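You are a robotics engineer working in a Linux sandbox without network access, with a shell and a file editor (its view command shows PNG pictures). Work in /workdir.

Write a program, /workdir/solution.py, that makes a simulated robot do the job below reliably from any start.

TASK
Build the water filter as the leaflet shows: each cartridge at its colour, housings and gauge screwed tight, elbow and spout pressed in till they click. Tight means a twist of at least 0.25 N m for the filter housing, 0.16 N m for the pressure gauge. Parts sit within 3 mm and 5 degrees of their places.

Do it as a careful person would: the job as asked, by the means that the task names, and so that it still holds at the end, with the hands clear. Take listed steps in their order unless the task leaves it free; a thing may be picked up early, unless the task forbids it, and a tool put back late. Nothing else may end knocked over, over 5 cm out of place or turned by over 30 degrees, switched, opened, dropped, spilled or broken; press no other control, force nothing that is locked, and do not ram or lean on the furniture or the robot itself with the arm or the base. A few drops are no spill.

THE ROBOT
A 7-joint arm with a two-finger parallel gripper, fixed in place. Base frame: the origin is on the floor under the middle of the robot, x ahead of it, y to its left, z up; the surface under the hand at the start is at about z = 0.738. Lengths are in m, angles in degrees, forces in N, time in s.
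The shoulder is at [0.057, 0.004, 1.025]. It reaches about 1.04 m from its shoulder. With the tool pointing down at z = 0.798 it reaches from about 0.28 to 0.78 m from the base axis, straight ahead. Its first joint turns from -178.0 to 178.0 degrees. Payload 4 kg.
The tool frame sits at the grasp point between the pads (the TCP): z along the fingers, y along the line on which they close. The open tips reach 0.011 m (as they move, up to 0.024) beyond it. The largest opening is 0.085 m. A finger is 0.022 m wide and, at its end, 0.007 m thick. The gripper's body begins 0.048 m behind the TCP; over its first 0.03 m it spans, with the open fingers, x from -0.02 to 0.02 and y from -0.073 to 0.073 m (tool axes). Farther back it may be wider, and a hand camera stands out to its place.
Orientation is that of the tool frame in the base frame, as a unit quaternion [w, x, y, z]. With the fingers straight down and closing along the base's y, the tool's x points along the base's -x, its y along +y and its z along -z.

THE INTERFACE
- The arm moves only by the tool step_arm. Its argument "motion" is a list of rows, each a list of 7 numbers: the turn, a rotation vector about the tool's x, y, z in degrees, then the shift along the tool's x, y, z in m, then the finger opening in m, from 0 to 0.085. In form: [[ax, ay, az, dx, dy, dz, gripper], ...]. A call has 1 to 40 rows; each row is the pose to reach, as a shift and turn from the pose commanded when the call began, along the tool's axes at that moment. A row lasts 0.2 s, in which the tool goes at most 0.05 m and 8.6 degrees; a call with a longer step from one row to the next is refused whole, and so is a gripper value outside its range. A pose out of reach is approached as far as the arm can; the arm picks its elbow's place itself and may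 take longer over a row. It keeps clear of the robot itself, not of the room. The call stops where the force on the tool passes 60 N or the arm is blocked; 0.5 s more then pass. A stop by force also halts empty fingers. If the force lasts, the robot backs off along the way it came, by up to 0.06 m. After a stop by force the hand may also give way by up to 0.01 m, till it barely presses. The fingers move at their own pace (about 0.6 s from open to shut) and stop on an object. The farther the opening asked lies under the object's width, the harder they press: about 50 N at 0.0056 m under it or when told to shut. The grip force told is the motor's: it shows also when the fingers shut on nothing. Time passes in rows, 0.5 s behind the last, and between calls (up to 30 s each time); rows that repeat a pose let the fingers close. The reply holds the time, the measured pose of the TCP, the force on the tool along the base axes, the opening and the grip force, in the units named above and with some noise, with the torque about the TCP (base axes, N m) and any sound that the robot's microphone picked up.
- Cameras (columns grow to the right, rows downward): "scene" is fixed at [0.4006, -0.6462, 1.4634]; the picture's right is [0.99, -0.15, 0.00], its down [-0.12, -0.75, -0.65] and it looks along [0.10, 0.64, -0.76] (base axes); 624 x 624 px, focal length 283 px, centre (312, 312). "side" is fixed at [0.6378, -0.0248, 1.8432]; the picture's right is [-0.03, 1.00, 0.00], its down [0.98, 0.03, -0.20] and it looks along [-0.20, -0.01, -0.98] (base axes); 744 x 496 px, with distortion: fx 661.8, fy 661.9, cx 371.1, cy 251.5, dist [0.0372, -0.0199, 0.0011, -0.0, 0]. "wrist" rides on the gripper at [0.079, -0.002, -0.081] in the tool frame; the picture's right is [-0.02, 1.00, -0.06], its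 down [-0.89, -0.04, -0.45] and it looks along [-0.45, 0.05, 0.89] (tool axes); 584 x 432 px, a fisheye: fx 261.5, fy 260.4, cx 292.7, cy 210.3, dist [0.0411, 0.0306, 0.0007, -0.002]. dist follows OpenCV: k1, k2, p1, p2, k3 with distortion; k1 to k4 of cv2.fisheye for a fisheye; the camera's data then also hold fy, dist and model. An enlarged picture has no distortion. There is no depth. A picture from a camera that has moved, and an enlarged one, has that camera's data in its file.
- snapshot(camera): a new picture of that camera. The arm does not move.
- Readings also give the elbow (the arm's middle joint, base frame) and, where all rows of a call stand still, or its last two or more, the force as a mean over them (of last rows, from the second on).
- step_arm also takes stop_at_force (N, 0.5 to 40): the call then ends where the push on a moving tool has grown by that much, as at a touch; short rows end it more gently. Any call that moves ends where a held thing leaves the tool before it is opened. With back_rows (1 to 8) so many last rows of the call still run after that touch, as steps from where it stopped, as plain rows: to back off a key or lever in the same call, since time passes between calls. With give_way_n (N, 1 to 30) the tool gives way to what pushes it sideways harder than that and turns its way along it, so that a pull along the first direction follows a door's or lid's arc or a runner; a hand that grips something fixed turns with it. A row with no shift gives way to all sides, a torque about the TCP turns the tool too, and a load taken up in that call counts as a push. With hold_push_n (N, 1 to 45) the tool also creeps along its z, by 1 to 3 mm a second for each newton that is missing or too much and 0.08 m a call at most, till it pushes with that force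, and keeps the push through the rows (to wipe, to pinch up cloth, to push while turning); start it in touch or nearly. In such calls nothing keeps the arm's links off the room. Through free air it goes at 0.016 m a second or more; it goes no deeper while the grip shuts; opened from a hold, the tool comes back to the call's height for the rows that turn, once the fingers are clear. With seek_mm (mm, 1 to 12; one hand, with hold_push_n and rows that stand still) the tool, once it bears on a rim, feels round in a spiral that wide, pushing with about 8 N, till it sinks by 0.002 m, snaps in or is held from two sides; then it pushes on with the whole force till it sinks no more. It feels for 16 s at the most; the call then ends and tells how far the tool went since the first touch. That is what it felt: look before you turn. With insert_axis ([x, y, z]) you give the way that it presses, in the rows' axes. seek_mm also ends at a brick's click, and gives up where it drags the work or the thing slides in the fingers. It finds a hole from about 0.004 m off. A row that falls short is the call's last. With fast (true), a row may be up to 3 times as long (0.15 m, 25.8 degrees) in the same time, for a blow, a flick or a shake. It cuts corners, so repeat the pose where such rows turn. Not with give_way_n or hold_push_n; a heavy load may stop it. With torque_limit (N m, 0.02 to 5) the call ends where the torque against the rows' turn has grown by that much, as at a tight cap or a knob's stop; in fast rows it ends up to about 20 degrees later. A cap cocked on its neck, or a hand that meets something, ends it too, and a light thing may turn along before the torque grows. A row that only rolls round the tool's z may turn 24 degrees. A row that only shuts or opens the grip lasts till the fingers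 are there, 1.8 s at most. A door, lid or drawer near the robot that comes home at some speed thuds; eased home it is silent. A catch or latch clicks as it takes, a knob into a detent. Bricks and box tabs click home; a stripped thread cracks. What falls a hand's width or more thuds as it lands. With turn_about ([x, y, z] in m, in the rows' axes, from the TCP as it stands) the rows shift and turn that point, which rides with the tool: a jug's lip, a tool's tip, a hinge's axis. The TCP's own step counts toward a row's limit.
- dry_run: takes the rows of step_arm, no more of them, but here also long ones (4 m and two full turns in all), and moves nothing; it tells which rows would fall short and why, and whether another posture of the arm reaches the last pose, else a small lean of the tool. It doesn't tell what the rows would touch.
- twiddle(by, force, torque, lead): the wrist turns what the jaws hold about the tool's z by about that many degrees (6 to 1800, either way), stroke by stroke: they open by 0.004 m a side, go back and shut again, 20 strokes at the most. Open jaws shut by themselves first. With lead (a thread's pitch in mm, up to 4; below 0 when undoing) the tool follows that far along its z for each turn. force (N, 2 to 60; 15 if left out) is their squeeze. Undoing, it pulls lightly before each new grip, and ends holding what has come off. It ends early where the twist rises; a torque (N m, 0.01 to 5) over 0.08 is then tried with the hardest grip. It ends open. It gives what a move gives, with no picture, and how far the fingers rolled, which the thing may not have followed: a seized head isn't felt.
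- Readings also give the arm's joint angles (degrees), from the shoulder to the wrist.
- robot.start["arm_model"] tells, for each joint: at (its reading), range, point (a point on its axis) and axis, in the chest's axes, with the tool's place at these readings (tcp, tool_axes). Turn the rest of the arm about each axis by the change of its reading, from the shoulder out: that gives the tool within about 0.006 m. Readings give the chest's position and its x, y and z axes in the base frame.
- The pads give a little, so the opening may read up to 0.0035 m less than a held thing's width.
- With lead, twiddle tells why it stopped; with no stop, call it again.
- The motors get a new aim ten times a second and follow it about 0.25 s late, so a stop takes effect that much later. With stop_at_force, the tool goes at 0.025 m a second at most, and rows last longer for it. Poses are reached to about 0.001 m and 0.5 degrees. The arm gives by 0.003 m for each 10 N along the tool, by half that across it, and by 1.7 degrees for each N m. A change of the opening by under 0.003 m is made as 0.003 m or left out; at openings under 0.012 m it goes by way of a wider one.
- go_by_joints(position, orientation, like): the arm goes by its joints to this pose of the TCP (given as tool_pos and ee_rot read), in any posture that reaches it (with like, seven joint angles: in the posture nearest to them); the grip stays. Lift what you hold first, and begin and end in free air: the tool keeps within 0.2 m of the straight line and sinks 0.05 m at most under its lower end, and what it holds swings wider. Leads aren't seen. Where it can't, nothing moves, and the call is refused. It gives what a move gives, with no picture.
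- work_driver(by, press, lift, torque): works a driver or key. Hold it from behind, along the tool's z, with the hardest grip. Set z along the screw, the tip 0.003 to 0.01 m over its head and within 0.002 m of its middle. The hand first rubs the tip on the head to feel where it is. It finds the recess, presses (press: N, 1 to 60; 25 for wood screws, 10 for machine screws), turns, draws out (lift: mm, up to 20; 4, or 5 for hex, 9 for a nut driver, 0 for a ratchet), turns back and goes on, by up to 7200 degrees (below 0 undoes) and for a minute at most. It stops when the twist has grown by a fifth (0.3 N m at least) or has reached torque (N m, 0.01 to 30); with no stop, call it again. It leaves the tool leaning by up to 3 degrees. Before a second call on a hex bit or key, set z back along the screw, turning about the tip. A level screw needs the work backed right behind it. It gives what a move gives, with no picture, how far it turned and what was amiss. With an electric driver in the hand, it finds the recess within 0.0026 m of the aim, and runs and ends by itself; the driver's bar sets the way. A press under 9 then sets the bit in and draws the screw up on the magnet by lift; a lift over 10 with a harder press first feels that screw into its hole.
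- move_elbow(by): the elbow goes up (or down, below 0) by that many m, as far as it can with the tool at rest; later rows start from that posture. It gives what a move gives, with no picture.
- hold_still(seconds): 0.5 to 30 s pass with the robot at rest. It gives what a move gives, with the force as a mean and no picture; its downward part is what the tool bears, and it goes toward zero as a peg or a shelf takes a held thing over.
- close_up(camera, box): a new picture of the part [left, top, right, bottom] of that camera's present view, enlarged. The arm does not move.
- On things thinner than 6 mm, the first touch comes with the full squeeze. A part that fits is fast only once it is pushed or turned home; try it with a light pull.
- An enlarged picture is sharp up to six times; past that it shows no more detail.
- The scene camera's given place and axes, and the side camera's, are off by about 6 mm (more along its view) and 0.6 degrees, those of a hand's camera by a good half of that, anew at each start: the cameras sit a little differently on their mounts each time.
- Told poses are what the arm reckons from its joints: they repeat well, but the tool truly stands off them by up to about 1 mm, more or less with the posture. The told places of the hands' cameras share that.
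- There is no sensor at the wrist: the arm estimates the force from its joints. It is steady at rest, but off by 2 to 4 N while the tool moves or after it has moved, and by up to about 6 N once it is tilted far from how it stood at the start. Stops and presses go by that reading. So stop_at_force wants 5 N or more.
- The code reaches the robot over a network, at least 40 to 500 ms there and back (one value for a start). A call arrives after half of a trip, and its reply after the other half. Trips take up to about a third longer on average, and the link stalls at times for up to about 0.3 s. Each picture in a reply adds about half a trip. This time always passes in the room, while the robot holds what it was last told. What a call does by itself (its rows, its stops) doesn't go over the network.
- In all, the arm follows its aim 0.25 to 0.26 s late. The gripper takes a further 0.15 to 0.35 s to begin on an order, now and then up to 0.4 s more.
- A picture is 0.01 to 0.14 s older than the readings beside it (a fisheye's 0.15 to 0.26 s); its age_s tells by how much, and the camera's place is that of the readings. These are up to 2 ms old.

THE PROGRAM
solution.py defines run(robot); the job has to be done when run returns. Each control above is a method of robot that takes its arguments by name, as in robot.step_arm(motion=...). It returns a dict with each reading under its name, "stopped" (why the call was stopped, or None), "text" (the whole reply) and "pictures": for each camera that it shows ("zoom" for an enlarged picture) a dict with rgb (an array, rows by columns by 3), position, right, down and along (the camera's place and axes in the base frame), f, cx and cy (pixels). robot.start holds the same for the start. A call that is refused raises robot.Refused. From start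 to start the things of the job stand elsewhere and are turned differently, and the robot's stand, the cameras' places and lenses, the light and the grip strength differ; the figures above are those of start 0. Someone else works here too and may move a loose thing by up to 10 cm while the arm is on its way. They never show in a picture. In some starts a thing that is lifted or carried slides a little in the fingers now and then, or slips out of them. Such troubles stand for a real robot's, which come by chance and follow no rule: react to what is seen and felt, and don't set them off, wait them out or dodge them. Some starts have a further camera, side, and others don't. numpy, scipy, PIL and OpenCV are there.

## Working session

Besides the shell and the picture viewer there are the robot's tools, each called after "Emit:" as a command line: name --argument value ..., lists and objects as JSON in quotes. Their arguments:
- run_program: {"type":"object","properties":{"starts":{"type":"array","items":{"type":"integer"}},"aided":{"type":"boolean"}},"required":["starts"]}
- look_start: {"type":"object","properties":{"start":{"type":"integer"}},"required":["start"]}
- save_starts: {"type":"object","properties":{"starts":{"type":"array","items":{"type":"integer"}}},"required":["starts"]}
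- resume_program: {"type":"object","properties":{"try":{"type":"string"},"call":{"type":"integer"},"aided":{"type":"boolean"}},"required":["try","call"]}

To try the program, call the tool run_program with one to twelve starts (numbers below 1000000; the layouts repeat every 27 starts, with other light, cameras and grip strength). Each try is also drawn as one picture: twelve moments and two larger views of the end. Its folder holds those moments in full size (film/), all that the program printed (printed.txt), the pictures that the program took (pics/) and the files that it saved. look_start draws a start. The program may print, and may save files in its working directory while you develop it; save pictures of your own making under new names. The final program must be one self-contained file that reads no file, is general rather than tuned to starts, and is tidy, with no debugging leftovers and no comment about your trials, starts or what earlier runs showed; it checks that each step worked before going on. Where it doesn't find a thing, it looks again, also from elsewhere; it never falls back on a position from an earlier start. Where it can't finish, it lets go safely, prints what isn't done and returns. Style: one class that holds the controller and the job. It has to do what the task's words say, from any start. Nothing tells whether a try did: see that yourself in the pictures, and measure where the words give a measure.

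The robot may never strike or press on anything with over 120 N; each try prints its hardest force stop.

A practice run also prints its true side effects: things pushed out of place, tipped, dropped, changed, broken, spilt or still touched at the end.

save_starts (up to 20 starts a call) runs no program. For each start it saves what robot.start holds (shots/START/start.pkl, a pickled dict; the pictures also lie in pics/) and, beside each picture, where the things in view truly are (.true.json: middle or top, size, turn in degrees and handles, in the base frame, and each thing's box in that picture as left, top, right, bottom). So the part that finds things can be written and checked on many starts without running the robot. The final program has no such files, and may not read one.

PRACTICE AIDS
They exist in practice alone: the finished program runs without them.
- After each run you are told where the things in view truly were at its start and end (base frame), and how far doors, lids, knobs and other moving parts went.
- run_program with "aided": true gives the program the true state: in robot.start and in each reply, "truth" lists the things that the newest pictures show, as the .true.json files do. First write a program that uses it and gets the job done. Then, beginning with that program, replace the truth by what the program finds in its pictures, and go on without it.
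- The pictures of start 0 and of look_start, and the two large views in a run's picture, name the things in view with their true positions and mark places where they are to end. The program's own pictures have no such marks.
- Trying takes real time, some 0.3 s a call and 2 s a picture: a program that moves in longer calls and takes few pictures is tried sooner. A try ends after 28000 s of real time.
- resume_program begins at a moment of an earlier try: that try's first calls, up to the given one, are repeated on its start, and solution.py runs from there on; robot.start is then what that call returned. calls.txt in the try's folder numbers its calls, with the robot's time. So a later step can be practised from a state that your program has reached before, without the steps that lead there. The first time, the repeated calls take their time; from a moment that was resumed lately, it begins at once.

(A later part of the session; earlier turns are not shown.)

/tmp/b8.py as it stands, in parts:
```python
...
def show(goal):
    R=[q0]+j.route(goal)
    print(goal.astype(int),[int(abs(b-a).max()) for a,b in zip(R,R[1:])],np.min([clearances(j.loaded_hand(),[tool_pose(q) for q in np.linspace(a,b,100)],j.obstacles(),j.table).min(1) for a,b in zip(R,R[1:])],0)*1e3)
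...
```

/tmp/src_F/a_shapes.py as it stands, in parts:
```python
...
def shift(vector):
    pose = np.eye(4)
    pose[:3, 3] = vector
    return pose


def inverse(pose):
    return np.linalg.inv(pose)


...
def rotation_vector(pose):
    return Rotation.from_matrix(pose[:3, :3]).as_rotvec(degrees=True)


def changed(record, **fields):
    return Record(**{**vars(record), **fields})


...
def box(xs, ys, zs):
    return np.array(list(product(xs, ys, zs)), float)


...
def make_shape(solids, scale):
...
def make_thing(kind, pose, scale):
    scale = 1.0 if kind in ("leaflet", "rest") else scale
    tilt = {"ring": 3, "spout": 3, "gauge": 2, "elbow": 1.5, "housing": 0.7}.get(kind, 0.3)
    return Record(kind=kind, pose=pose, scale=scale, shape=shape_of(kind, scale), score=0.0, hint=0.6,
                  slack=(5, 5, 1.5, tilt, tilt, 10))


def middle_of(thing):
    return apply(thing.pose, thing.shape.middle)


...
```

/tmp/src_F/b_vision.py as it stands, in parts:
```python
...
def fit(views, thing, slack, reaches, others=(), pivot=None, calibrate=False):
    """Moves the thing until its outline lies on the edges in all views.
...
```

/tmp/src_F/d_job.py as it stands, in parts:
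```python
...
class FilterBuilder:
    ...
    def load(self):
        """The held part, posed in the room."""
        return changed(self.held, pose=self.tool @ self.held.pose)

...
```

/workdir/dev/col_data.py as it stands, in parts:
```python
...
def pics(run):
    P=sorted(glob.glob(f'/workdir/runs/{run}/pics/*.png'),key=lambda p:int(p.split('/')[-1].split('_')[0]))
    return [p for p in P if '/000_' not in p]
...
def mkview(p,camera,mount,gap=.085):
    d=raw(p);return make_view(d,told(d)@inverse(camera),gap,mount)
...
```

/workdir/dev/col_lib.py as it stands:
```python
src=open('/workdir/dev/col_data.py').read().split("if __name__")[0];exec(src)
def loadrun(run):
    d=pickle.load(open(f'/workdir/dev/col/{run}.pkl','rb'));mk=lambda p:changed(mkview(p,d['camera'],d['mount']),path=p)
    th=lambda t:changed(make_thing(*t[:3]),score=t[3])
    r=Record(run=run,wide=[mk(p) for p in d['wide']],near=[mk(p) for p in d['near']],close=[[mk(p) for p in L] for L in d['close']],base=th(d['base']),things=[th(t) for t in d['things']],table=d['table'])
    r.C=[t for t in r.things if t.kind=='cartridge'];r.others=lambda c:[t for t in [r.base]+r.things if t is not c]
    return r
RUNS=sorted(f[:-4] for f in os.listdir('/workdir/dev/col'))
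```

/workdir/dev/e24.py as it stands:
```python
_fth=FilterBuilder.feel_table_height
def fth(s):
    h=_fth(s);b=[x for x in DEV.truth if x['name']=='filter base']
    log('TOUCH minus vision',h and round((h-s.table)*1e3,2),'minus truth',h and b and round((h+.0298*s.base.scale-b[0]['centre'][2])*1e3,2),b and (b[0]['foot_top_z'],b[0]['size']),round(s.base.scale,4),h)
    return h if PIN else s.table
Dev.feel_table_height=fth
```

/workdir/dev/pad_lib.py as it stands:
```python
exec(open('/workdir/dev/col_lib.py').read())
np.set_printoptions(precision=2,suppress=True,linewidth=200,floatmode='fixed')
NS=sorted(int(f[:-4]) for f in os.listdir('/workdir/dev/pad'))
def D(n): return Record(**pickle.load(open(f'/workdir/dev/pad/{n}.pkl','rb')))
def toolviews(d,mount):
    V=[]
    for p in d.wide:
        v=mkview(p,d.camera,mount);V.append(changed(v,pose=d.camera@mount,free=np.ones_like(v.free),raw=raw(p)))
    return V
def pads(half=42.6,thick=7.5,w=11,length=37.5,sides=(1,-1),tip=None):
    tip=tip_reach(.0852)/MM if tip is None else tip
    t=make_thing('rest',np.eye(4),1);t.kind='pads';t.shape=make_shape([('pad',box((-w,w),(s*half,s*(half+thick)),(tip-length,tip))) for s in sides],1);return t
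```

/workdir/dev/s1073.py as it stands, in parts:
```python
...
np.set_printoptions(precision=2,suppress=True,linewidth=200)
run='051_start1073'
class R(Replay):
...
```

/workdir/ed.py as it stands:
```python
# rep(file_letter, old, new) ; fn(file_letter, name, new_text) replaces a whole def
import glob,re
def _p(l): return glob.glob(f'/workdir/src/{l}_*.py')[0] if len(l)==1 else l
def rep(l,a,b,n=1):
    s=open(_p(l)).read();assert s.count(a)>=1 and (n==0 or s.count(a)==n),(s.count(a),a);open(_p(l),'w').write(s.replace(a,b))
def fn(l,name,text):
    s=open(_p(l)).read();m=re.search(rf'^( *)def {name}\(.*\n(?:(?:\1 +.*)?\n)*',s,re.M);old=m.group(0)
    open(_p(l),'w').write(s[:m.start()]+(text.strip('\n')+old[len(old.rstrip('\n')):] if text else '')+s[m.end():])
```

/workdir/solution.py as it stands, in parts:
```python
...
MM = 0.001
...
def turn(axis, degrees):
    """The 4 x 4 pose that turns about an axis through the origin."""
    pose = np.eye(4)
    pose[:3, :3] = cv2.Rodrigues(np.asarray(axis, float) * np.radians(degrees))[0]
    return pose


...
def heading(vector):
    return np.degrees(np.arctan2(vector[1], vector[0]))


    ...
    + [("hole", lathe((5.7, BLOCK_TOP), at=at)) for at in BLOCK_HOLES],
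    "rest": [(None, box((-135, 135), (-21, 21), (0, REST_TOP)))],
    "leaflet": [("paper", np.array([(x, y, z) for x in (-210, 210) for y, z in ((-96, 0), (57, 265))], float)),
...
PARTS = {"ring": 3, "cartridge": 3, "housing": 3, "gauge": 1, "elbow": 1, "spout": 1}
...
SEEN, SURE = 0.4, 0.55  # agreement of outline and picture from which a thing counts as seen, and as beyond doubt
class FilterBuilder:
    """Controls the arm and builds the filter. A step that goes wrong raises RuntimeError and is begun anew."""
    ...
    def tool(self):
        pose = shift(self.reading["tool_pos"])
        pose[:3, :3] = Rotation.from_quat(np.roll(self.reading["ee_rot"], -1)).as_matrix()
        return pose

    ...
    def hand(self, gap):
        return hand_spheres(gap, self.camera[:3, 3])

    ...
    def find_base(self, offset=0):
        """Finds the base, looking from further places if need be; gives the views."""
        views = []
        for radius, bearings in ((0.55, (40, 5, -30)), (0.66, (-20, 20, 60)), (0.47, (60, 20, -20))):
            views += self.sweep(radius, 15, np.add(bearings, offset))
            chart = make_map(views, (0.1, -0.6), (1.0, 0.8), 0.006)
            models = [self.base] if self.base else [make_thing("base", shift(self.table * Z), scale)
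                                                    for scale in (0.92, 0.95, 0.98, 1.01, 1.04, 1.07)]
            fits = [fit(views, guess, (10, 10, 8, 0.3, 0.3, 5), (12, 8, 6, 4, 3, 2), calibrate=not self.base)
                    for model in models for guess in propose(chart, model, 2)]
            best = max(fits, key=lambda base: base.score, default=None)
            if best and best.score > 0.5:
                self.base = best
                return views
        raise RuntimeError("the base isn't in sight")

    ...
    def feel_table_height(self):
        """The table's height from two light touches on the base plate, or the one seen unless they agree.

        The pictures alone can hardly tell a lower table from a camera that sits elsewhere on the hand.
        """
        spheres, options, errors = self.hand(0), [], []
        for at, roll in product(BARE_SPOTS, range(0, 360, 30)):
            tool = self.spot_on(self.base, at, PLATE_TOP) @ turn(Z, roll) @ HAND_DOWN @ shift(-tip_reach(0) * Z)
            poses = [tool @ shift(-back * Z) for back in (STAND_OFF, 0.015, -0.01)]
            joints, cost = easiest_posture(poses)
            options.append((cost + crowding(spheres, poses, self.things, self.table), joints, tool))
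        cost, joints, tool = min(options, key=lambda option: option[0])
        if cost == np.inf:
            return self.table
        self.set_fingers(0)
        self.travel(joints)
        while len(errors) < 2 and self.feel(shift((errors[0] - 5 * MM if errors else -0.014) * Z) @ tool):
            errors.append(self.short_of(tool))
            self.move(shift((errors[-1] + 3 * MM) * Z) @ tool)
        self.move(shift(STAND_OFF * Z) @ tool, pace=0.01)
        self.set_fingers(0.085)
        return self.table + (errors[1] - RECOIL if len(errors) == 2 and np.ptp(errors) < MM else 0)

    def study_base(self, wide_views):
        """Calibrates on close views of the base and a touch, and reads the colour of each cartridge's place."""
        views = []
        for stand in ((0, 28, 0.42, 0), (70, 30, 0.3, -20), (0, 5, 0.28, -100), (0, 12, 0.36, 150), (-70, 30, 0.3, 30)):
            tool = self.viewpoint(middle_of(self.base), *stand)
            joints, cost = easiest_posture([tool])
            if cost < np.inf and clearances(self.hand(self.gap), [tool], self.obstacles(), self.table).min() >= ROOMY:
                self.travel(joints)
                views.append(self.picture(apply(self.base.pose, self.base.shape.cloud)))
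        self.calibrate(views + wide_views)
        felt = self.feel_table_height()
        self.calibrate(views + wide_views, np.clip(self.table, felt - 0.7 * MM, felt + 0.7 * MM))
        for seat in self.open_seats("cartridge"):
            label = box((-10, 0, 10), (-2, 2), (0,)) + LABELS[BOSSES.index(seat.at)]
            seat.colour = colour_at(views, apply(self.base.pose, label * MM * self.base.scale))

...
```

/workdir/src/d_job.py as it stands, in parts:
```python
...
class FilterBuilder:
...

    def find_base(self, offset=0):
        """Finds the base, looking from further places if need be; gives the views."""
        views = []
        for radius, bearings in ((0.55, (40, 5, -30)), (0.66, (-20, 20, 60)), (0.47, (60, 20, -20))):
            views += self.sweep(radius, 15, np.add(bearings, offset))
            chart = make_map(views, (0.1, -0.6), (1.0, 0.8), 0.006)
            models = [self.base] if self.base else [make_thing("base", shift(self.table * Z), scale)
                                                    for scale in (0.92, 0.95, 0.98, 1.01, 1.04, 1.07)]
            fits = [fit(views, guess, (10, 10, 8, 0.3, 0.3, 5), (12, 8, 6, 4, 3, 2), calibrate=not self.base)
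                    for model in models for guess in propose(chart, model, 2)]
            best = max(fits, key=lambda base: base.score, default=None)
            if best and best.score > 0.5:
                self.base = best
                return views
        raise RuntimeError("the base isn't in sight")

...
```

```bash
cd /workdir; grep -n "calibrate\|camera_slack" src/*.py; cat > /tmp/t.py <<'EOF'
exec(open('/workdir/dev/pad_lib.py').read())
d=D(1073);print(d.wide[0]);run='051_start1073';P=pics(run)
def model(q):
    q=np.array(q);t=make_thing('rest',np.eye(4),1);t.kind='pads';t.shape=make_shape([('pad',box(q[0:2],s*q[2:4],q[4:6])) for s in (1,-1)],1);return t
print([p.split('/')[-1][:-4] for p in P[14:26]])
for padded,table in((0,None),(0,.7413),(1,None),(1,.7413)):
    mount=d.mount;base=make_thing(*d.base[:3]);base.pose=base.pose.copy()
    if padded:
        V=toolviews(d,mount);v=changed(V[0],colours=np.mean([w.colours for w in V],0).astype(np.uint16))
        g=fit([v],model([-10.3,11.9,42.45,48.7,-26.3,10.87]),(3,3,3,0,0,0),(4,3,2,1.5,1,1));mount=inverse(g.pose@d.camera)@d.camera@mount
    if table: base.pose[2,3]=table
    V=[mkview(p,d.camera,mount) for p in d.near+d.wide]
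    b=fit(V,base,(10,10,0 if table else 10,.1,.1,3),(12,8,6,4,2,1.5,1),camera_slack=.03 if padded else 4);mount=mount@b.mount
    print(padded,table,round(b.score,2),b.pose[:3,3]*1e3,round(b.scale,4),mount[:3,3]*1e3,rotation_vector(mount))
    ring=make_thing('ring',shift((.517,.426,.758)),b.scale);Z2=[mkview(p,d.camera,mount) for p in P[16:18]];r=fit(Z2,ring,(5,5,5,3,3,10),(7,5,3,2,1.5));print('   ring',round(r.score,2),middle_of(r)*1e3)
    W3=[mkview(p,d.camera,mount) for p in P[19:22]]
    for sl in((10,10,8,.3,.3,5),(10,10,0,0,0,5)):
        f=fit(W3,b,sl,(12,8,6,4,3,2));print('   find_base',round(f.score,2),f.pose[:3,3]*1e3,rotation_vector(inverse(b.pose)@f.pose))
EOF
./py /tmp/t.py
```

```text
src/b_vision.py:142:def fit(views, thing, slack, reaches, others=(), pivot=None, camera_slack=0):
src/b_vision.py:147:    With `camera_slack`, which is how far the camera may misplace the fingers (mm), its seat on the hand and the
src/b_vision.py:150:    scale_and_seat = bool(camera_slack) * np.r_[0.04, camera_slack * MM * np.array([1, 1, 2.25]), 0.4, 0.4, 0.4]
src/b_vision.py:163:        moved = make_thing(thing.kind, pose, scale) if camera_slack else changed(thing, pose=pose)
src/d_job.py:249:            fits = [fit(views, guess, (10, 10, 8, 0.3, 0.3, 5), (12, 8, 6, 4, 3, 2), calibrate=not self.base)
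src/d_job.py:257:    def calibrate(self, views, table=None):
src/d_job.py:262:        self.base = fit(views, self.base, slack, (12, 8, 6, 4, 2, 1.5, 1), calibrate=True)
src/d_job.py:300:        self.calibrate(views + wide_views)
src/d_job.py:302:        self.calibrate(views + wide_views, np.clip(self.table, felt - 0.7 * MM, felt + 0.7 * MM))
src/d_job.py:320:            self.calibrate(views)
/workdir/runs/047_start1073/pics/007_wrist.png
['058_zoom', '062_zoom', '076_zoom', '079_zoom', '084_zoom', '091_zoom', '095_zoom', '097_zoom', '106_zoom', '109_zoom', '113_zoom', '116_zoom']
0 None 0.71 [533.40 145.69 738.35] 1.0218 [ 1.87 -1.47 -6.49] [-0.31  0.33 -0.24]
   ring 0.83 [519.31 426.44 757.48]
   find_base 0.57 [533.34 145.38 738.94] [ 0.24 -0.13 -0.03]
   find_base 0.51 [533.06 145.49 738.35] [ 0.00  0.00 -0.11]
0 0.7413 0.61 [533.03 145.73 741.30] 1.0208 [ 2.22 -0.53 -8.84] [-0.32  0.29 -0.24]
   ring 0.9 [519.39 426.29 757.94]
   find_base 0.55 [533.71 145.40 741.54] [ 0.29 -0.20 -0.02]
   find_base 0.5 [533.57 145.80 741.30] [ 0.00  0.00 -0.19]
1 None 0.65 [533.20 145.73 739.59] 1.0248 [ 2.00  1.03 -8.40] [-0.04  0.32 -0.25]
   ring 0.89 [519.03 426.06 757.82]
   find_base 0.57 [532.68 144.99 741.16] [ 0.20 -0.03 -0.01]
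   find_base 0.44 [531.80 144.45 739.59] [-0.00 -0.00  0.28]
1 0.7413 0.59 [533.15 145.72 741.30] 1.0203 [ 2.03  0.90 -8.39] [-0.11  0.31 -0.23]
   ring 0.9 [518.97 425.96 758.00]
   find_base 0.52 [533.11 145.23 741.76] [ 0.38 -0.16 -0.12]
   find_base 0.42 [532.88 145.55 741.30] [ 0.00  0.00 -0.29]
```

```bash
cd /workdir && cat > /tmp/e.py <<'EOF'
from ed import *
rep('a','''    "rest": [(None,''','''    "pads": [("pad", box((-10.3, 11.9), (42.45 * side, 48.7 * side), (-26.3, 10.9))) for side in (1, -1)],
    "rest": [(None,''')
rep('d','''            fits = [fit(views, guess, (10, 10, 8, 0.3, 0.3, 5), (12, 8, 6, 4, 3, 2), calibrate=not self.base)
''','''            fits = [fit(views, guess, (10, 10, 8, 0.3, 0.3, 5), (12, 8, 6, 4, 3, 2), camera_slack=0 if self.base else 4)
''')
rep('d','''            if best and best.score > 0.5:
                self.base = best
''','''            if best and best.score > 0.5:
                on_table = shift((*best.pose[:2, 3], self.table)) @ turn(Z, heading(best.pose[:, 0]))
                self.base = changed(best, pose=on_table) if self.base else best
''')
fn('d','calibrate','''
    def reseat_camera(self, views, correction):
        self.mount = self.mount @ correction
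        for view in views:
            view.pose = view.pose @ correction

    def calibrate(self, views, camera_slack=4, table=None):
        """Measures the kit's scale and the camera's seat on the empty base, and the table's height unless given."""
        if table:
            self.base.pose[2, 3] = table
        slack = (10, 10, 0 if table else 10, 0.1, 0.1, 3)
        self.base = fit(views, self.base, slack, (12, 8, 6, 4, 2, 1.5, 1), camera_slack=camera_slack)
        self.table = self.base.pose[2, 3]
        self.reseat_camera(views, self.base.mount)

    def sight_pads(self, views):
        """Corrects the camera's seat so that the open finger pads appear where they are; tells whether they show.

        They stand still in the wide views, so a mean of these shows them against a plain ground.
        """
        wide = [view for view in views if view.fisheye is not None]
        mean = changed(wide[0], pose=self.camera @ self.mount, free=np.ones_like(wide[0].free),
                       colours=np.mean([view.colours for view in wide], axis=0).astype(np.uint16))
        fits = [fit([mean], make_thing("pads", shift(nudge * MM), 1.0), (3, 3, 3, 0, 0, 0), (4, 3, 2, 1.5, 1, 1))
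                for nudge in box((0, -3, 3), [0], (0, -3, 3))]
        pads = max(fits, key=lambda thing: thing.score)
        if pads.score > SURE:
            self.reseat_camera(views, inverse(pads.pose @ mean.pose) @ mean.pose)
        return pads.score > SURE
''')
rep('d','''        self.calibrate(views + wide_views)
        felt = self.feel_table_height()
        self.calibrate(views + wide_views, np.clip(self.table, felt - 0.7 * MM, felt + 0.7 * MM))
''','''        self.calibrate(views + wide_views)
        camera_slack = 0.03 if self.sight_pads(views + wide_views) else 4
        self.calibrate(views + wide_views, camera_slack)
        felt = self.feel_table_height()
        self.calibrate(views + wide_views, camera_slack, np.clip(self.table, felt - 0.7 * MM, felt + 0.7 * MM))
''')
rep('d','''"""Calibrates on close views of the base and a touch, and reads the colour of each cartridge's place."""''','''"""Calibrates on close views of the base, the pads and a touch; reads the colour of each cartridge's place."""''')
rep('d','''        """The table's height from two light touches on the base plate, or the one seen unless they agree.

        The pictures alone can hardly tell a lower table from a camera that sits elsewhere on the hand.
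        """''','''        """The table's height from two light touches on the base plate, or the one seen unless they agree."""''')
EOF
PYTHONPATH=. python /tmp/e.py && ./mk && python /tmp/lint.py; awk 'length>120' solution.py; cp dev/keep/candidateF.py solution.py
sed -i 's/W3=\[mkview(p,d.camera,mount) for p in P\[19:22\]\]/W3=[mkview(p,d.camera,mount) for p in [q for q in P[16:] if "wrist" in q][:3]]/' /tmp/t.py; ./py /tmp/t.py | tail -16
```

```text
unused ['run', '__init__']
attrs []
0 None 0.71 [533.40 145.69 738.35] 1.0218 [ 1.87 -1.47 -6.49] [-0.31  0.33 -0.24]
   ring 0.83 [519.31 426.44 757.48]
   find_base 0.72 [533.64 145.53 738.29] [ 0.00 -0.04  0.05]
   find_base 0.72 [533.64 145.52 738.35] [-0.00 -0.00  0.04]
0 0.7413 0.61 [533.03 145.73 741.30] 1.0208 [ 2.22 -0.53 -8.84] [-0.32  0.29 -0.24]
   ring 0.9 [519.39 426.29 757.94]
   find_base 0.72 [533.24 145.44 741.23] [ 0.00 -0.03  0.03]
   find_base 0.72 [533.21 145.40 741.30] [-0.00 -0.00  0.03]
1 None 0.65 [533.20 145.73 739.59] 1.0248 [ 2.00  1.03 -8.40] [-0.04  0.32 -0.25]
   ring 0.89 [519.03 426.06 757.82]
   find_base 0.72 [533.57 145.68 739.80] [ 0.02 -0.02 -0.01]
   find_base 0.72 [533.62 145.72 739.59] [-0.00 -0.00  0.01]
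1 0.7413 0.59 [533.15 145.72 741.30] 1.0203 [ 2.03  0.90 -8.39] [-0.11  0.31 -0.23]
   ring 0.9 [518.97 425.96 758.00]
   find_base 0.72 [533.28 145.49 740.70] [ 0.01 -0.00  0.02]
   find_base 0.71 [533.25 145.45 741.30] [ 0.00  0.00 -0.00]
```

```bash
cd /workdir && cat > dev/e25.py <<'EOF'
# elbow and spout first; with LAY the spout is laid down, pushed, taken by the arch, then by the shaft
_p=dict(PARTS);PARTS.clear();PARTS.update({k:_p[k] for k in ('elbow','spout','ring','cartridge','housing','gauge')})
DEV.stage=0
_pp=FilterBuilder.plan_put;_go=grips_on;_pt=Dev.plan_transfer
def lay(s): return abs(s.base.pose[0,3]-.533)>.004 or abs(s.base.pose[1,3]-.1457)>.004
def pp(s,part,local,width,berths,limit=np.inf):
    if part.kind=='spout' and lay(s) and DEV.stage<=1: berths=[b for b in berths if b.pose[2,2]<.5]
    return _pp(s,part,local,width,berths,limit)
def grips_on(part,table):
    for g in _go(part,table):
        if part.kind!='spout' or part.pose[2,2]>.5 or DEV.stage not in(2,3,4) or g.family[0] in {2:(),3:(13,),4:range(7,13)}[DEV.stage]: yield g
def pt(s,part,berths):
    DEV.stage+=part.kind=='spout';return _pt(s,part,berths)
Dev.plan_put=pp;Dev.plan_transfer=pt
_sp=FilterBuilder.sight_pads
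def sp(s,v):
    m=s.mount;r=_sp(s,v);log('PADS',r,(inverse(m)@s.mount)[:3,3]*1e3);return r
Dev.sight_pads=sp
_lo=FilterBuilder.lower
def lo(s,berth,tool):
    log('LOWER tool',tool[:3,3]*1e3,'depth',round((berth.rim+MM-(tool@s.held.pose)[2,3])*1e3,1));r=_lo(s,berth,tool);log('LOWERED',r,(s.tool-tool)[:3,3]*1e3);return r
Dev.lower=lo
EOF
./mk dev 'MAXSET=3;STOP="ring";PIN=True' && cat dev/e24.py dev/e25.py >> solution.py
```

```text
(no output)
```

Emit:
run_program --starts '[1073,1043,1056,1032,1076,1079]' --aided true

```text
start 1073: the program ran to its end; ended at 1134 s after 748 calls; force stops 0; side effects: the hand isn't clear of wf base; picture: runs/053_start1073/film.png
truly, at the start (base frame, m): filter base middle [0.531, 0.146, 0.773], turned -116.0 degrees; sealing ring middle [0.517, 0.426, 0.76], turned 71.0 degrees; white cartridge middle [0.626, 0.472, 0.793], turned -13.0 degrees; sealing ring middle [0.599, 0.398, 0.76], turned -129.0 degrees; black cartridge middle [0.399, 0.498, 0.793], turned -92.0 degrees; sealing ring middle [0.681, 0.37, 0.76], turned 71.0 degrees; orange cartridge middle [0.379, 0.41, 0.793], turned 5.0 degrees; filter housing middle [0.424, -0.079, 0.771], turned 70.0 degrees; filter housing middle [0.562, -0.091, 0.771], turned 61.0 degrees; filter housing middle [0.7, -0.041, 0.771], turned -175.0 degrees; pressure gauge middle [0.697, -0.335, 0.762], turned -75.0 degrees; inlet elbow middle [0.523, -0.316, 0.75], turned 153.0 degrees; swan-neck spout middle [0.738, -0.23, 0.831], turned 28.0 degrees
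truly, at the end (base frame, m): filter base middle [0.531, 0.147, 0.773], turned -116.0 degrees; sealing ring middle [0.517, 0.426, 0.76], turned 71.0 degrees; white cartridge middle [0.626, 0.472, 0.793], turned -13.0 degrees; sealing ring middle [0.599, 0.398, 0.76], turned -129.0 degrees; black cartridge middle [0.399, 0.498, 0.793], turned -92.0 degrees; sealing ring middle [0.681, 0.37, 0.76], turned 71.0 degrees; orange cartridge middle [0.379, 0.41, 0.793], turned 5.0 degrees; filter housing middle [0.424, -0.079, 0.771], turned 70.0 degrees; filter housing middle [0.562, -0.091, 0.771], turned 61.0 degrees; filter housing middle [0.7, -0.041, 0.771], turned -175.0 degrees; pressure gauge middle [0.697, -0.335, 0.762], turned -75.0 degrees; inlet elbow middle [0.552, 0.294, 0.802], turned -116.0 degrees; swan-neck spout middle [0.548, 0.101, 0.768], turned 31.0 degrees; leaflet middle [0.869, 0.095, 0.875], turned -84.0 degrees; seal rest middle [0.599, 0.398, 0.75], turned -109.0 degrees; fitting block middle [0.655, -0.254, 0.756], turned -57.0 degrees
Setback: the elbow doesn't go in
Setback: the elbow doesn't go in
The elbow clicked.
Setback: the spout isn't where it was seen
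enough

start 1043: the program ran to its end; ended at 704 s after 321 calls; force stops 0; side effects: none; picture: runs/053_start1043/film.png
truly, at the start (base frame, m): filter base middle [0.365, 0.374, 0.761], turned 6.0 degrees; sealing ring middle [0.207, 0.53, 0.752], turned 145.0 degrees; white cartridge middle [0.207, 0.665, 0.78], turned -26.0 degrees; sealing ring middle [0.277, 0.579, 0.752], turned 123.0 degrees; black cartridge middle [0.114, 0.49, 0.78], turned -51.0 degrees; sealing ring middle [0.355, 0.632, 0.752], turned 108.0 degrees; orange cartridge middle [0.317, 0.717, 0.78], turned 115.0 degrees; filter housing middle [0.394, 0.081, 0.759], turned 116.0 degrees; filter housing middle [0.521, 0.129, 0.759], turned -117.0 degrees; filter housing middle [0.615, 0.191, 0.759], turned 110.0 degrees; pressure gauge middle [0.553, 0.063, 0.751], turned 72.0 degrees; inlet elbow middle [0.529, -0.056, 0.74], turned -44.0 degrees; swan-neck spout middle [0.679, 0.051, 0.816], turned 35.0 degrees; fitting block middle [0.596, 0.028, 0.745], turned -55.0 degrees
truly, at the end (base frame, m): filter base middle [0.365, 0.374, 0.761], turned 6.0 degrees; sealing ring middle [0.207, 0.53, 0.752], turned 145.0 degrees; white cartridge middle [0.207, 0.665, 0.78], turned -26.0 degrees; sealing ring middle [0.277, 0.579, 0.752], turned 123.0 degrees; black cartridge middle [0.114, 0.49, 0.78], turned -51.0 degrees; sealing ring middle [0.355, 0.632, 0.752], turned 108.0 degrees; orange cartridge middle [0.317, 0.717, 0.78], turned 115.0 degrees; filter housing middle [0.338, 0.125, 0.759], turned 40.0 degrees; filter housing middle [0.521, 0.129, 0.759], turned -117.0 degrees; filter housing middle [0.615, 0.191, 0.759], turned 110.0 degrees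; pressure gauge middle [0.553, 0.063, 0.751], turned 72.0 degrees; inlet elbow middle [0.237, 0.318, 0.788], turned 6.0 degrees; swan-neck spout middle [0.493, 0.32, 0.842], turned 5.0 degrees; leaflet middle [0.68, 0.48, 0.865], turned -47.0 degrees; seal rest middle [0.279, 0.579, 0.741], turned -55.0 degrees; fitting block middle [0.596, 0.028, 0.745], turned -55.0 degrees
The elbow clicked.
The spout clicked.
stop

start 1056: the program ran to its end; ended at 602 s after 293 calls; force stops 0; side effects: none; picture: runs/053_start1056/film.png
truly, at the start (base frame, m): filter base middle [0.487, 0.219, 0.768], turned 140.0 degrees; sealing ring middle [0.357, 0.471, 0.754], turned -89.0 degrees; white cartridge middle [0.47, 0.585, 0.79], turned -81.0 degrees; sealing ring middle [0.447, 0.472, 0.754], turned 117.0 degrees; black cartridge middle [0.641, 0.568, 0.79], turned -19.0 degrees; sealing ring middle [0.531, 0.479, 0.754], turned 86.0 degrees; orange cartridge middle [0.36, 0.577, 0.79], turned 178.0 degrees; filter housing middle [0.491, -0.008, 0.766], turned 112.0 degrees; filter housing middle [0.647, 0.017, 0.766], turned 89.0 degrees; filter housing middle [0.899, 0.051, 0.766], turned 24.0 degrees; pressure gauge middle [0.598, -0.202, 0.757], turned -173.0 degrees; inlet elbow middle [0.53, -0.222, 0.744], turned 69.0 degrees; swan-neck spout middle [0.689, -0.158, 0.83], turned 6.0 degrees; fitting block middle [0.595, -0.135, 0.751], turned -84.0 degrees
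truly, at the end (base frame, m): filter base middle [0.487, 0.219, 0.768], turned 140.0 degrees; sealing ring middle [0.357, 0.471, 0.754], turned -89.0 degrees; white cartridge middle [0.47, 0.585, 0.79], turned -81.0 degrees; sealing ring middle [0.447, 0.472, 0.754], turned 117.0 degrees; black cartridge middle [0.641, 0.568, 0.79], turned -19.0 degrees; sealing ring middle [0.531, 0.479, 0.754], turned 86.0 degrees; orange cartridge middle [0.36, 0.577, 0.79], turned 178.0 degrees; filter housing middle [0.491, -0.008, 0.766], turned 112.0 degrees; filter housing middle [0.647, 0.017, 0.766], turned 89.0 degrees; filter housing middle [0.899, 0.051, 0.766], turned 24.0 degrees; pressure gauge middle [0.598, -0.202, 0.757], turned -173.0 degrees; inlet elbow middle [0.633, 0.16, 0.799], turned 140.0 degrees; swan-neck spout middle [0.43, 0.365, 0.859], turned 141.0 degrees; seal rest middle [0.445, 0.473, 0.744], turned -88.0 degrees
The elbow clicked.
The spout clicked.
stop

start 1032: the program ran to its end; ended at 614 s after 308 calls; force stops 0; side effects: none; picture: runs/053_start1032/film.png
truly, at the start (base frame, m): filter base middle [0.635, 0.146, 0.773], turned 116.0 degrees; sealing ring middle [0.507, 0.395, 0.761], turned 68.0 degrees; white cartridge middle [0.542, 0.46, 0.794], turned 46.0 degrees; sealing ring middle [0.598, 0.39, 0.761], turned -93.0 degrees; black cartridge middle [0.621, -0.086, 0.794], turned 43.0 degrees; sealing ring middle [0.689, 0.379, 0.761], turned -69.0 degrees; orange cartridge middle [0.398, 0.422, 0.794], turned -164.0 degrees; filter housing middle [0.498, -0.08, 0.771], turned 155.0 degrees; filter housing middle [0.682, 0.478, 0.81], turned -58.0 degrees; filter housing middle [0.767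, -0.069, 0.771], turned 65.0 degrees; pressure gauge middle [0.697, -0.284, 0.763], turned 13.0 degrees; inlet elbow middle [0.564, -0.239, 0.75], turned -76.0 degrees; swan-neck spout middle [0.706, -0.194, 0.833], turned 10.0 degrees; fitting block middle [0.613, -0.178, 0.756], turned -80.0 degrees
truly, at the end (base frame, m): filter base middle [0.635, 0.146, 0.773], turned 116.0 degrees; sealing ring middle [0.507, 0.395, 0.761], turned 68.0 degrees; white cartridge middle [0.542, 0.46, 0.794], turned 46.0 degrees; sealing ring middle [0.598, 0.39, 0.761], turned -93.0 degrees; black cartridge middle [0.621, -0.086, 0.794], turned 43.0 degrees; sealing ring middle [0.689, 0.379, 0.761], turned -69.0 degrees; orange cartridge middle [0.398, 0.422, 0.794], turned -164.0 degrees; filter housing middle [0.498, -0.08, 0.771], turned 155.0 degrees; filter housing middle [0.682, 0.478, 0.81], turned -58.0 degrees; filter housing middle [0.767, -0.069, 0.771], turned 65.0 degrees; pressure gauge middle [0.697, -0.284, 0.763], turned 13.0 degrees; inlet elbow middle [0.741, 0.036, 0.803], turned 116.0 degrees; swan-neck spout middle [0.642, 0.299, 0.861], turned 117.0 degrees; seal rest middle [0.601, 0.388, 0.751], turned -95.0 degrees; leaflet middle [0.921, 0.241, 0.875], turned -80.0 degrees
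The elbow clicked.
The spout clicked.
stop

start 1076: the program ran to its end; ended at 795 s after 360 calls; force stops 0; side effects: none; picture: runs/053_start1076/film.png
truly, at the start (base frame, m): filter base middle [0.528, 0.054, 0.766], turned -89.0 degrees; sealing ring middle [0.541, 0.269, 0.752], turned -49.0 degrees; white cartridge middle [0.471, 0.35, 0.787], turned 85.0 degrees; sealing ring middle [0.628, 0.277, 0.752], turned 92.0 degrees; black cartridge middle [0.782, 0.246, 0.787], turned 70.0 degrees; sealing ring middle [0.715, 0.286, 0.752], turned -88.0 degrees; orange cartridge middle [0.618, 0.391, 0.787], turned 174.0 degrees; filter housing middle [0.436, -0.211, 0.764], turned -170.0 degrees; filter housing middle [0.589, -0.205, 0.803], turned -62.0 degrees; filter housing middle [0.699, -0.136, 0.764], turned -153.0 degrees; pressure gauge middle [0.631, -0.313, 0.77], turned 85.0 degrees; inlet elbow middle [0.555, -0.382, 0.742], turned 92.0 degrees; swan-neck spout middle [0.722, -0.343, 0.826], turned 1.0 degrees
truly, at the end (base frame, m): filter base middle [0.528, 0.054, 0.766], turned -89.0 degrees; sealing ring middle [0.541, 0.269, 0.752], turned -49.0 degrees; white cartridge middle [0.471, 0.35, 0.787], turned 85.0 degrees; sealing ring middle [0.628, 0.277, 0.752], turned 92.0 degrees; black cartridge middle [0.782, 0.246, 0.787], turned 70.0 degrees; sealing ring middle [0.715, 0.286, 0.752], turned -88.0 degrees; orange cartridge middle [0.618, 0.391, 0.787], turned 174.0 degrees; filter housing middle [0.436, -0.211, 0.764], turned -170.0 degrees; filter housing middle [0.589, -0.205, 0.803], turned -62.0 degrees; filter housing middle [0.699, -0.136, 0.764], turned -153.0 degrees; pressure gauge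 middle [0.631, -0.313, 0.77], turned 85.0 degrees; inlet elbow middle [0.478, 0.2, 0.796], turned -89.0 degrees; swan-neck spout middle [0.456, -0.082, 0.855], turned -89.0 degrees; fitting block middle [0.631, -0.313, 0.748], turned -89.0 degrees
Setback: the elbow slipped out of the fingers
The elbow clicked.
The spout clicked.
stop

start 1079: the program ran to its end; ended at 621 s after 295 calls; force stops 0; side effects: none; picture: runs/053_start1079/film.png
truly, at the start (base frame, m): filter base middle [0.584, 0.17, 0.776], turned 108.0 degrees; sealing ring middle [0.476, 0.398, 0.763], turned -60.0 degrees; white cartridge middle [0.588, 0.551, 0.798], turned 106.0 degrees; sealing ring middle [0.569, 0.418, 0.763], turned -102.0 degrees; black cartridge middle [0.323, 0.497, 0.798], turned 157.0 degrees; sealing ring middle [0.663, 0.44, 0.763], turned 120.0 degrees; orange cartridge middle [0.398, 0.45, 0.798], turned -121.0 degrees; filter housing middle [0.351, -0.148, 0.774], turned -115.0 degrees; filter housing middle [0.493, -0.042, 0.774], turned -63.0 degrees; filter housing middle [0.628, -0.066, 0.774], turned 166.0 degrees; pressure gauge middle [0.553, -0.223, 0.765], turned -30.0 degrees; inlet elbow middle [0.431, -0.244, 0.752], turned -134.0 degrees; swan-neck spout middle [0.618, -0.185, 0.837], turned 3.0 degrees; fitting block middle [0.525, -0.158, 0.758], turned -87.0 degrees
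truly, at the end (base frame, m): filter base middle [0.584, 0.17, 0.776], turned 108.0 degrees; sealing ring middle [0.476, 0.398, 0.763], turned -60.0 degrees; white cartridge middle [0.588, 0.551, 0.798], turned 106.0 degrees; sealing ring middle [0.569, 0.418, 0.763], turned -102.0 degrees; black cartridge middle [0.323, 0.497, 0.798], turned 157.0 degrees; sealing ring middle [0.663, 0.44, 0.763], turned 120.0 degrees; orange cartridge middle [0.398, 0.45, 0.798], turned -121.0 degrees; filter housing middle [0.351, -0.148, 0.774], turned -115.0 degrees; filter housing middle [0.493, -0.042, 0.774], turned -63.0 degrees; filter housing middle [0.628, -0.066, 0.774], turned 166.0 degrees; pressure gauge middle [0.553, -0.223, 0.765], turned -30.0 degrees; inlet elbow middle [0.676, 0.043, 0.807], turned 108.0 degrees; swan-neck spout middle [0.614, 0.323, 0.867], turned 108.0 degrees; seal rest middle [0.568, 0.419, 0.753], turned -77.0 degrees; leaflet middle [0.853, 0.112, 0.877], turned -91.0 degrees
The elbow clicked.
The spout clicked.
stop
```

```bash
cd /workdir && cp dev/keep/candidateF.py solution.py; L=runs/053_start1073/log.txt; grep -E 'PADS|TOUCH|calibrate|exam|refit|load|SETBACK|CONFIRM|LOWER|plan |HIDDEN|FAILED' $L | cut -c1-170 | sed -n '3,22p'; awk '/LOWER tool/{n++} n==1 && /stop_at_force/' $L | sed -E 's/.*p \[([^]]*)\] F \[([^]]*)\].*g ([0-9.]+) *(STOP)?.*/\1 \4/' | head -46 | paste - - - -
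```

```text
 126.4 PADS True [ 0.3  2.0 -2.2]
 126.4 calibrate 16 0.64 s 1.025 [ 2.1  1.1 -8.5] [-0.5  2.9 -2.5] err [ 2.1 -0.4 -2.8] tilt 0.1/0 yaw -116.1/-116.0
 142.7 TOUCH minus vision 2.18 minus truth -0.66 ([0.742, 0.803], [0.326, 0.153, 0.06]) 1.0251 0.7417897622339991
 142.7 calibrate 16 0.59 s 1.021 [ 2.1  1.0 -8.5] [-1.0  2.8 -2.3] err [ 2.0 -0.3 -1.5] tilt 0.1/0 yaw -116.1/-116.0
 180.9   #0 exam elbow sc 0.84 moved [-1.5  0.4 -1.0] [ 0.4  1.3 -0.1] err [-0.6 -1.9 -2.7] tilt 90.3/90 yaw 153.4/153.0
 180.9  plan elbow 45 4.5 ((12, 0), 75) 1.4s
 188.7   #2 refit elbow sc 0.86 moved [-0.5 -0.7  0.1] [-0.0 -0.2 -0.0] err [-1.0 -2.6 -2.7] tilt 90.3/90 yaw 153.1/153.0
 196.7   #3 load elbow sc 0.87 moved [-0.0  0.2  0.2] [-0.6 -0.7 -0.3] err [ 0.1 -2.1 -1.7] tilt 89.6/90 yaw 152.4/153.0
 215.3   #4 refit base sc 0.58 moved [-0.7  0.8  0.0] [-0.0 -0.0  0.5] err [ 1.3  0.5 -1.5] tilt 0.1/0 yaw -115.6/-116.0
 216.8   #5 load elbow sc 0.76 moved [ 0.1 -0.1  0.3] [ 0.5 -0.3 -0.0] err [ 0.7 -0.5  0.6] tilt 0.4/0 yaw -176.1/-177.0
 217.7 LOWER tool [545.9 266.1 811.5] depth 3.9
 310.5 LOWERED False [-0.3 -0.5 31.0]
 341.6   #6 refit base sc 0.57 moved [-0.3 -0.6  0.0] [ 0.0 -0.0  0.1] err [ 1.9  0.1 -1.5] tilt 0.0/0 yaw -116.0/-116.0
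 343.1   #7 load elbow sc 0.78 moved [0.0 0.1 0.4] [0.2 0.4 0.2] err [ 0.7 -0.3  0.8] tilt 0.6/1 yaw -175.9/-176.0
 344.1 LOWER tool [547.1 265.6 811.2] depth 3.7
 434.8 LOWERED False [-0.4 -0.7 31.5]
 452.8 SETBACK RuntimeError: the elbow doesn't go in < f mount_next mount_next put
 464.4   #8 load elbow sc 0.87 moved [-0.2  0.3  0.2] [-0.2  0.5  0.1] err [ 0.2 -0.8  1.0] tilt 0.5/1 yaw 118.0/118.0
 465.4 LOWER tool [ 630.2 -252.1  785.3] depth 3.7
 556.1 LOWERED False [-1.7 -0.1 30.3]
546.2 267.0 819.1 STOP	547.6 267.0 819.1 STOP	546.3 266.7 820.5 STOP	545.2 267.1 820.4 STOP
544.8 266.4 819.6 STOP	545.6 265.6 819.1 STOP	545.8 264.3 820.5 STOP	549.1 265.9 819.1 STOP
548.2 268.1 819.4 STOP	547.7 268.5 820.1 STOP	545.6 269.2 818.2 STOP	544.5 269.2 819.2 STOP
543.3 267.7 819.6 STOP	542.9 265.4 820.1 STOP	543.3 264.6 820.1 STOP	544.8 264.5 821.1 STOP
545.9 262.4 821.2 STOP	546.6 263.9 821.4 STOP	549.8 265.0 820.6 STOP	545.5 266.6 818.9 STOP
547.0 265.1 820.3 STOP	547.0 267.3 819.4 STOP	545.1 268.0 818.7 STOP	544.4 265.7 819.4 STOP
545.5 266.0 820.5 STOP	547.0 265.3 819.0 STOP	550.5 265.7 820.4 STOP	549.7 268.2 819.7 STOP
548.8 269.0 818.7 STOP	548.3 270.7 818.9 STOP	545.9 269.6 818.6 STOP	544.4 271.3 818.3 STOP
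542.6 269.8 818.3 STOP	541.9 268.8 818.0 STOP	541.6 264.8 819.0 STOP	541.3 265.0 819.8 STOP
542.4 262.2 820.3 STOP	544.4 261.9 820.9 STOP	546.7 260.9 821.6 STOP	548.2 263.6 819.5 STOP
548.8 262.6 820.8 STOP	550.3 264.5 821.4 STOP		
```

```bash
cd /workdir && L=runs/053_start1073/log.txt; awk '$1>205 && $1<225' $L | cut -c1-230; echo; awk '$1>455 && $1<472' $L | cut -c1-200; grep -E 'LOWER|SETBACK|plan ' $L | cut -c1-100 | tail -16; python - <<'EOF'
import pickle
s=pickle.load(open('/workdir/shots/1073/start.pkl','rb'));m=s['arm_model']
print([j['range'] for j in m['joints']] if 'joints' in m else str(m)[:600])
EOF
```

```text
 208.4     .go_b [-13  36  -2  92  71 -28  -1]  p [ 810.4  -12.0 1041.4] F [-3.4 -0.6  2.9] Tz 0.27 g 18.1   
 212.0     .go_b [ -4  34   0  99 100 -78 -47]  p [ 548.0  265.8 1073.2] F [-2.2 -0.2  0.0] Tz 0.02 g 18.1   
 214.2     .go_b [ -5  61  -1 101  94 -74 -17]  p [548.4 265.5 842.8] F [-0.2 -0.2 -0.6] Tz 0.43 g 18.1   
 215.3   #4 refit base sc 0.58 moved [-0.7  0.8  0.0] [-0.0 -0.0  0.5] err [ 1.3  0.5 -1.5] tilt 0.1/0 yaw -115.6/-116.0
 216.8   #5 load elbow sc 0.76 moved [ 0.1 -0.1  0.3] [ 0.5 -0.3 -0.0] err [ 0.7 -0.5  0.6] tilt 0.4/0 yaw -176.1/-177.0
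 217.7     .step [ 0.4  0.6 -0.3 -0.2 -1.9  1.0  0.0]  p [546.0 266.0 843.0] F [-0.9  0.6 -0.3] Tz 0.3 g 18.1   
 217.7 LOWER tool [545.9 266.1 811.5] depth 3.9
 219.8     .step [ -0.0  -0.0   0.0 -32.3  -0.6   8.6   0.0] {'stop_at_force': 8} p [546.2 267.0 819.1] F [-2.2  0.3  2.0] Tz 0.04 g 18.1  STOP stopped in row 7: the force on the tool changed by as much a 
 220.6     .step [ 0.0  0.4  0.1  2.7  1.3 -1.5  0.0]  p [547.2 265.8 822.4] F [-2.1  0.1  0.0] Tz 0.01 g 18.1   
 222.0     .step [ -0.0  -0.0   0.0 -12.2  -0.2   3.2   0.0] {'stop_at_force': 8} p [547.6 267.0 819.1] F [-0.9  0.2  1.0] Tz 0.19 g 18.1  STOP stopped in row 4: the force on the tool changed by as much a 
 222.8     .step [ 0.3  0.6 -0.2  3.0 -1.0 -0.5  0.0]  p [546.4 266.1 821.4] F [0.0 0.6 0.7] Tz 0.24 g 18.1   
 224.0     .step [ -0.1  -0.7   0.2 -11.2  -0.1   4.2   0.0] {'stop_at_force': 8} p [546.3 266.7 820.5] F [-0.7 -0.4  1.6] Tz 0.21 g 18.1  STOP stopped in row 3: the force on the tool changed by as much a 
 224.8     .step [-0.2 -0.2  0.1  3.1 -1.2 -0.2  0.0]  p [545.1 266.5 823.6] F [-1.3 -0.3  0.3] Tz 0.04 g 18.1   

 460.2     .go_b [-43  47   0  95  46 -22  -7]  p [ 657.8 -438.7  878.2] F [-2.8 -0.1 -0.4] Tz 0.16 g 18.1   
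 463.4     .go_b [-51  65  -1 102  73 -70 -12]  p [ 630.6 -251.5  815.9] F [-4.5 -0.3  1.3] Tz -0.08 g 18.1   
 464.4   #8 load elbow sc 0.87 moved [-0.2  0.3  0.2] [-0.2  0.5  0.1] err [ 0.2 -0.8  1.0] tilt 0.5/1 yaw 118.0/118.0
 465.4     .step [ 0.0 -0.2  0.5 -0.0  0.3  0.1  0.0]  p [ 630.5 -251.6  815.7] F [-4.6 -0.7  0.5] Tz -0.05 g 18.1   
 465.4 LOWER tool [ 630.2 -252.1  785.3] depth 3.7
 467.3     .step [ -0.0  -0.0   0.0 -31.6  -0.0   8.5   0.0] {'stop_at_force': 8} p [ 630.8 -252.0  798.6] F [-3.7  0.8  3.2] Tz -0.03 g 18.1  STOP stopped in row 7: the force on the tool changed by a
 468.1     .step [-0.1  0.4 -0.0  3.1  0.4 -0.0  0.0]  p [ 630.7 -252.0  800.9] F [-4.4  1.5  0.7] Tz -0.22 g 18.1   
 469.4     .step [  0.0  -0.0  -0.0 -17.7  -0.0   4.7   0.0] {'stop_at_force': 8} p [ 631.2 -252.3  798.7] F [-3.7  0.7  1.9] Tz -0.06 g 18.1  STOP stopped in row 4: the force on the tool changed by a
 470.2     .step [ 0.1  0.3 -0.0  3.0 -1.5 -0.6  0.0]  p [ 631.0 -249.9  800.9] F [-4.3  0.9  0.3] Tz -0.19 g 18.1   
 471.5     .step [ -0.0   0.0   0.0 -17.8  -0.0   4.8   0.0] {'stop_at_force': 8} p [ 631.7 -250.4  799.9] F [-6.3 -0.8  4.6] Tz 0.03 g 18.1  STOP stopped in row 4: the force on the tool changed by as
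 217.7 LOWER tool [545.9 266.1 811.5] depth 3.9
 310.5 LOWERED False [-0.3 -0.5 31.0]
 344.1 LOWER tool [547.1 265.6 811.2] depth 3.7
 434.8 LOWERED False [-0.4 -0.7 31.5]
 452.8 SETBACK RuntimeError: the elbow doesn't go in < f mount_next mount_next put
 465.4 LOWER tool [ 630.2 -252.1  785.3] depth 3.7
 556.1 LOWERED False [-1.7 -0.1 30.3]
 591.1 LOWER tool [ 630.1 -251.9  785.4] depth 3.6
 684.7 LOWERED False [-1.5  0.2 29.5]
 707.9 SETBACK RuntimeError: the elbow doesn't go in < f put
 810.7  plan elbow 45 5.0 ((13, 0), 90) 1.3s
 881.2 LOWER tool [531.1 285.2 805.8] depth 4.8
 894.2 LOWERED True [-0.6 -1.4  3.1]
1004.9 SETBACK RuntimeError: the spout isn't where it was seen < f mount_next mount_next examine exa
1114.1  plan spout 18 4.5 ((3, 180), 45) 0.6s
1134.2 SETBACK RuntimeError: the fingers met something on their way to the spout < f mount_next moun
{'at': [-48.22, 37.9, -91.17, 83.86, 38.07, 95.34, 141.02], 'range': [[-175.0, 175.0], [-126.0, 126.0], [-175.0, 175.0], [2.0, 145.0], [-175.0, 175.0], [-117.0, 117.0], [-175.0, 175.0]], 'point': [[0.06, 0.0, -0.1284], [0.056, -0.0036, 0.0], [0.1373, -0.1042, 0.166], [0.22, -0.1969, 0.3359], [0.378, -0.0629, 0.36], [0.4599, 0.0035, 0.3703], [0.4602, 0.0041, 0.2028]], 'axis': [[0.0, 0.0, 1.0], [0.7457, 0.6663, 0.0], [-0.4093, 0.4581, -0.7891], [-0.5409, 0.5746, 0.6142], [-0.7743, -0.6253, -0.0969], [-0.6283, 0.778, 0.0005], [-0.0026, -0.0028, 1.0]], 'slides': [False, False, False, False, False,
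```

```bash
cd /workdir && ls runs/053_start1073/film runs/051_start1073/film | tr '\n' ' '; python -c "
import cv2,glob
print(cv2.imread(sorted(glob.glob('/workdir/runs/053_start1073/film/*.png'))[0]).shape)"
```

```text
runs/051_start1073/film: 00_0s.png 01_87s.png 02_173s.png 03_275s.png 04_466s.png 05_645s.png 06_997s.png 07_1297s.png 08_1595s.png 09_1971s.png 10_2310s.png 11_2792s.png  runs/053_start1073/film: 00_0s.png 01_32s.png 02_114s.png 03_175s.png 04_224s.png 05_278s.png 06_385s.png 07_476s.png 08_589s.png 09_729s.png 10_996s.png 11_1134s.png (400, 640, 3)
```

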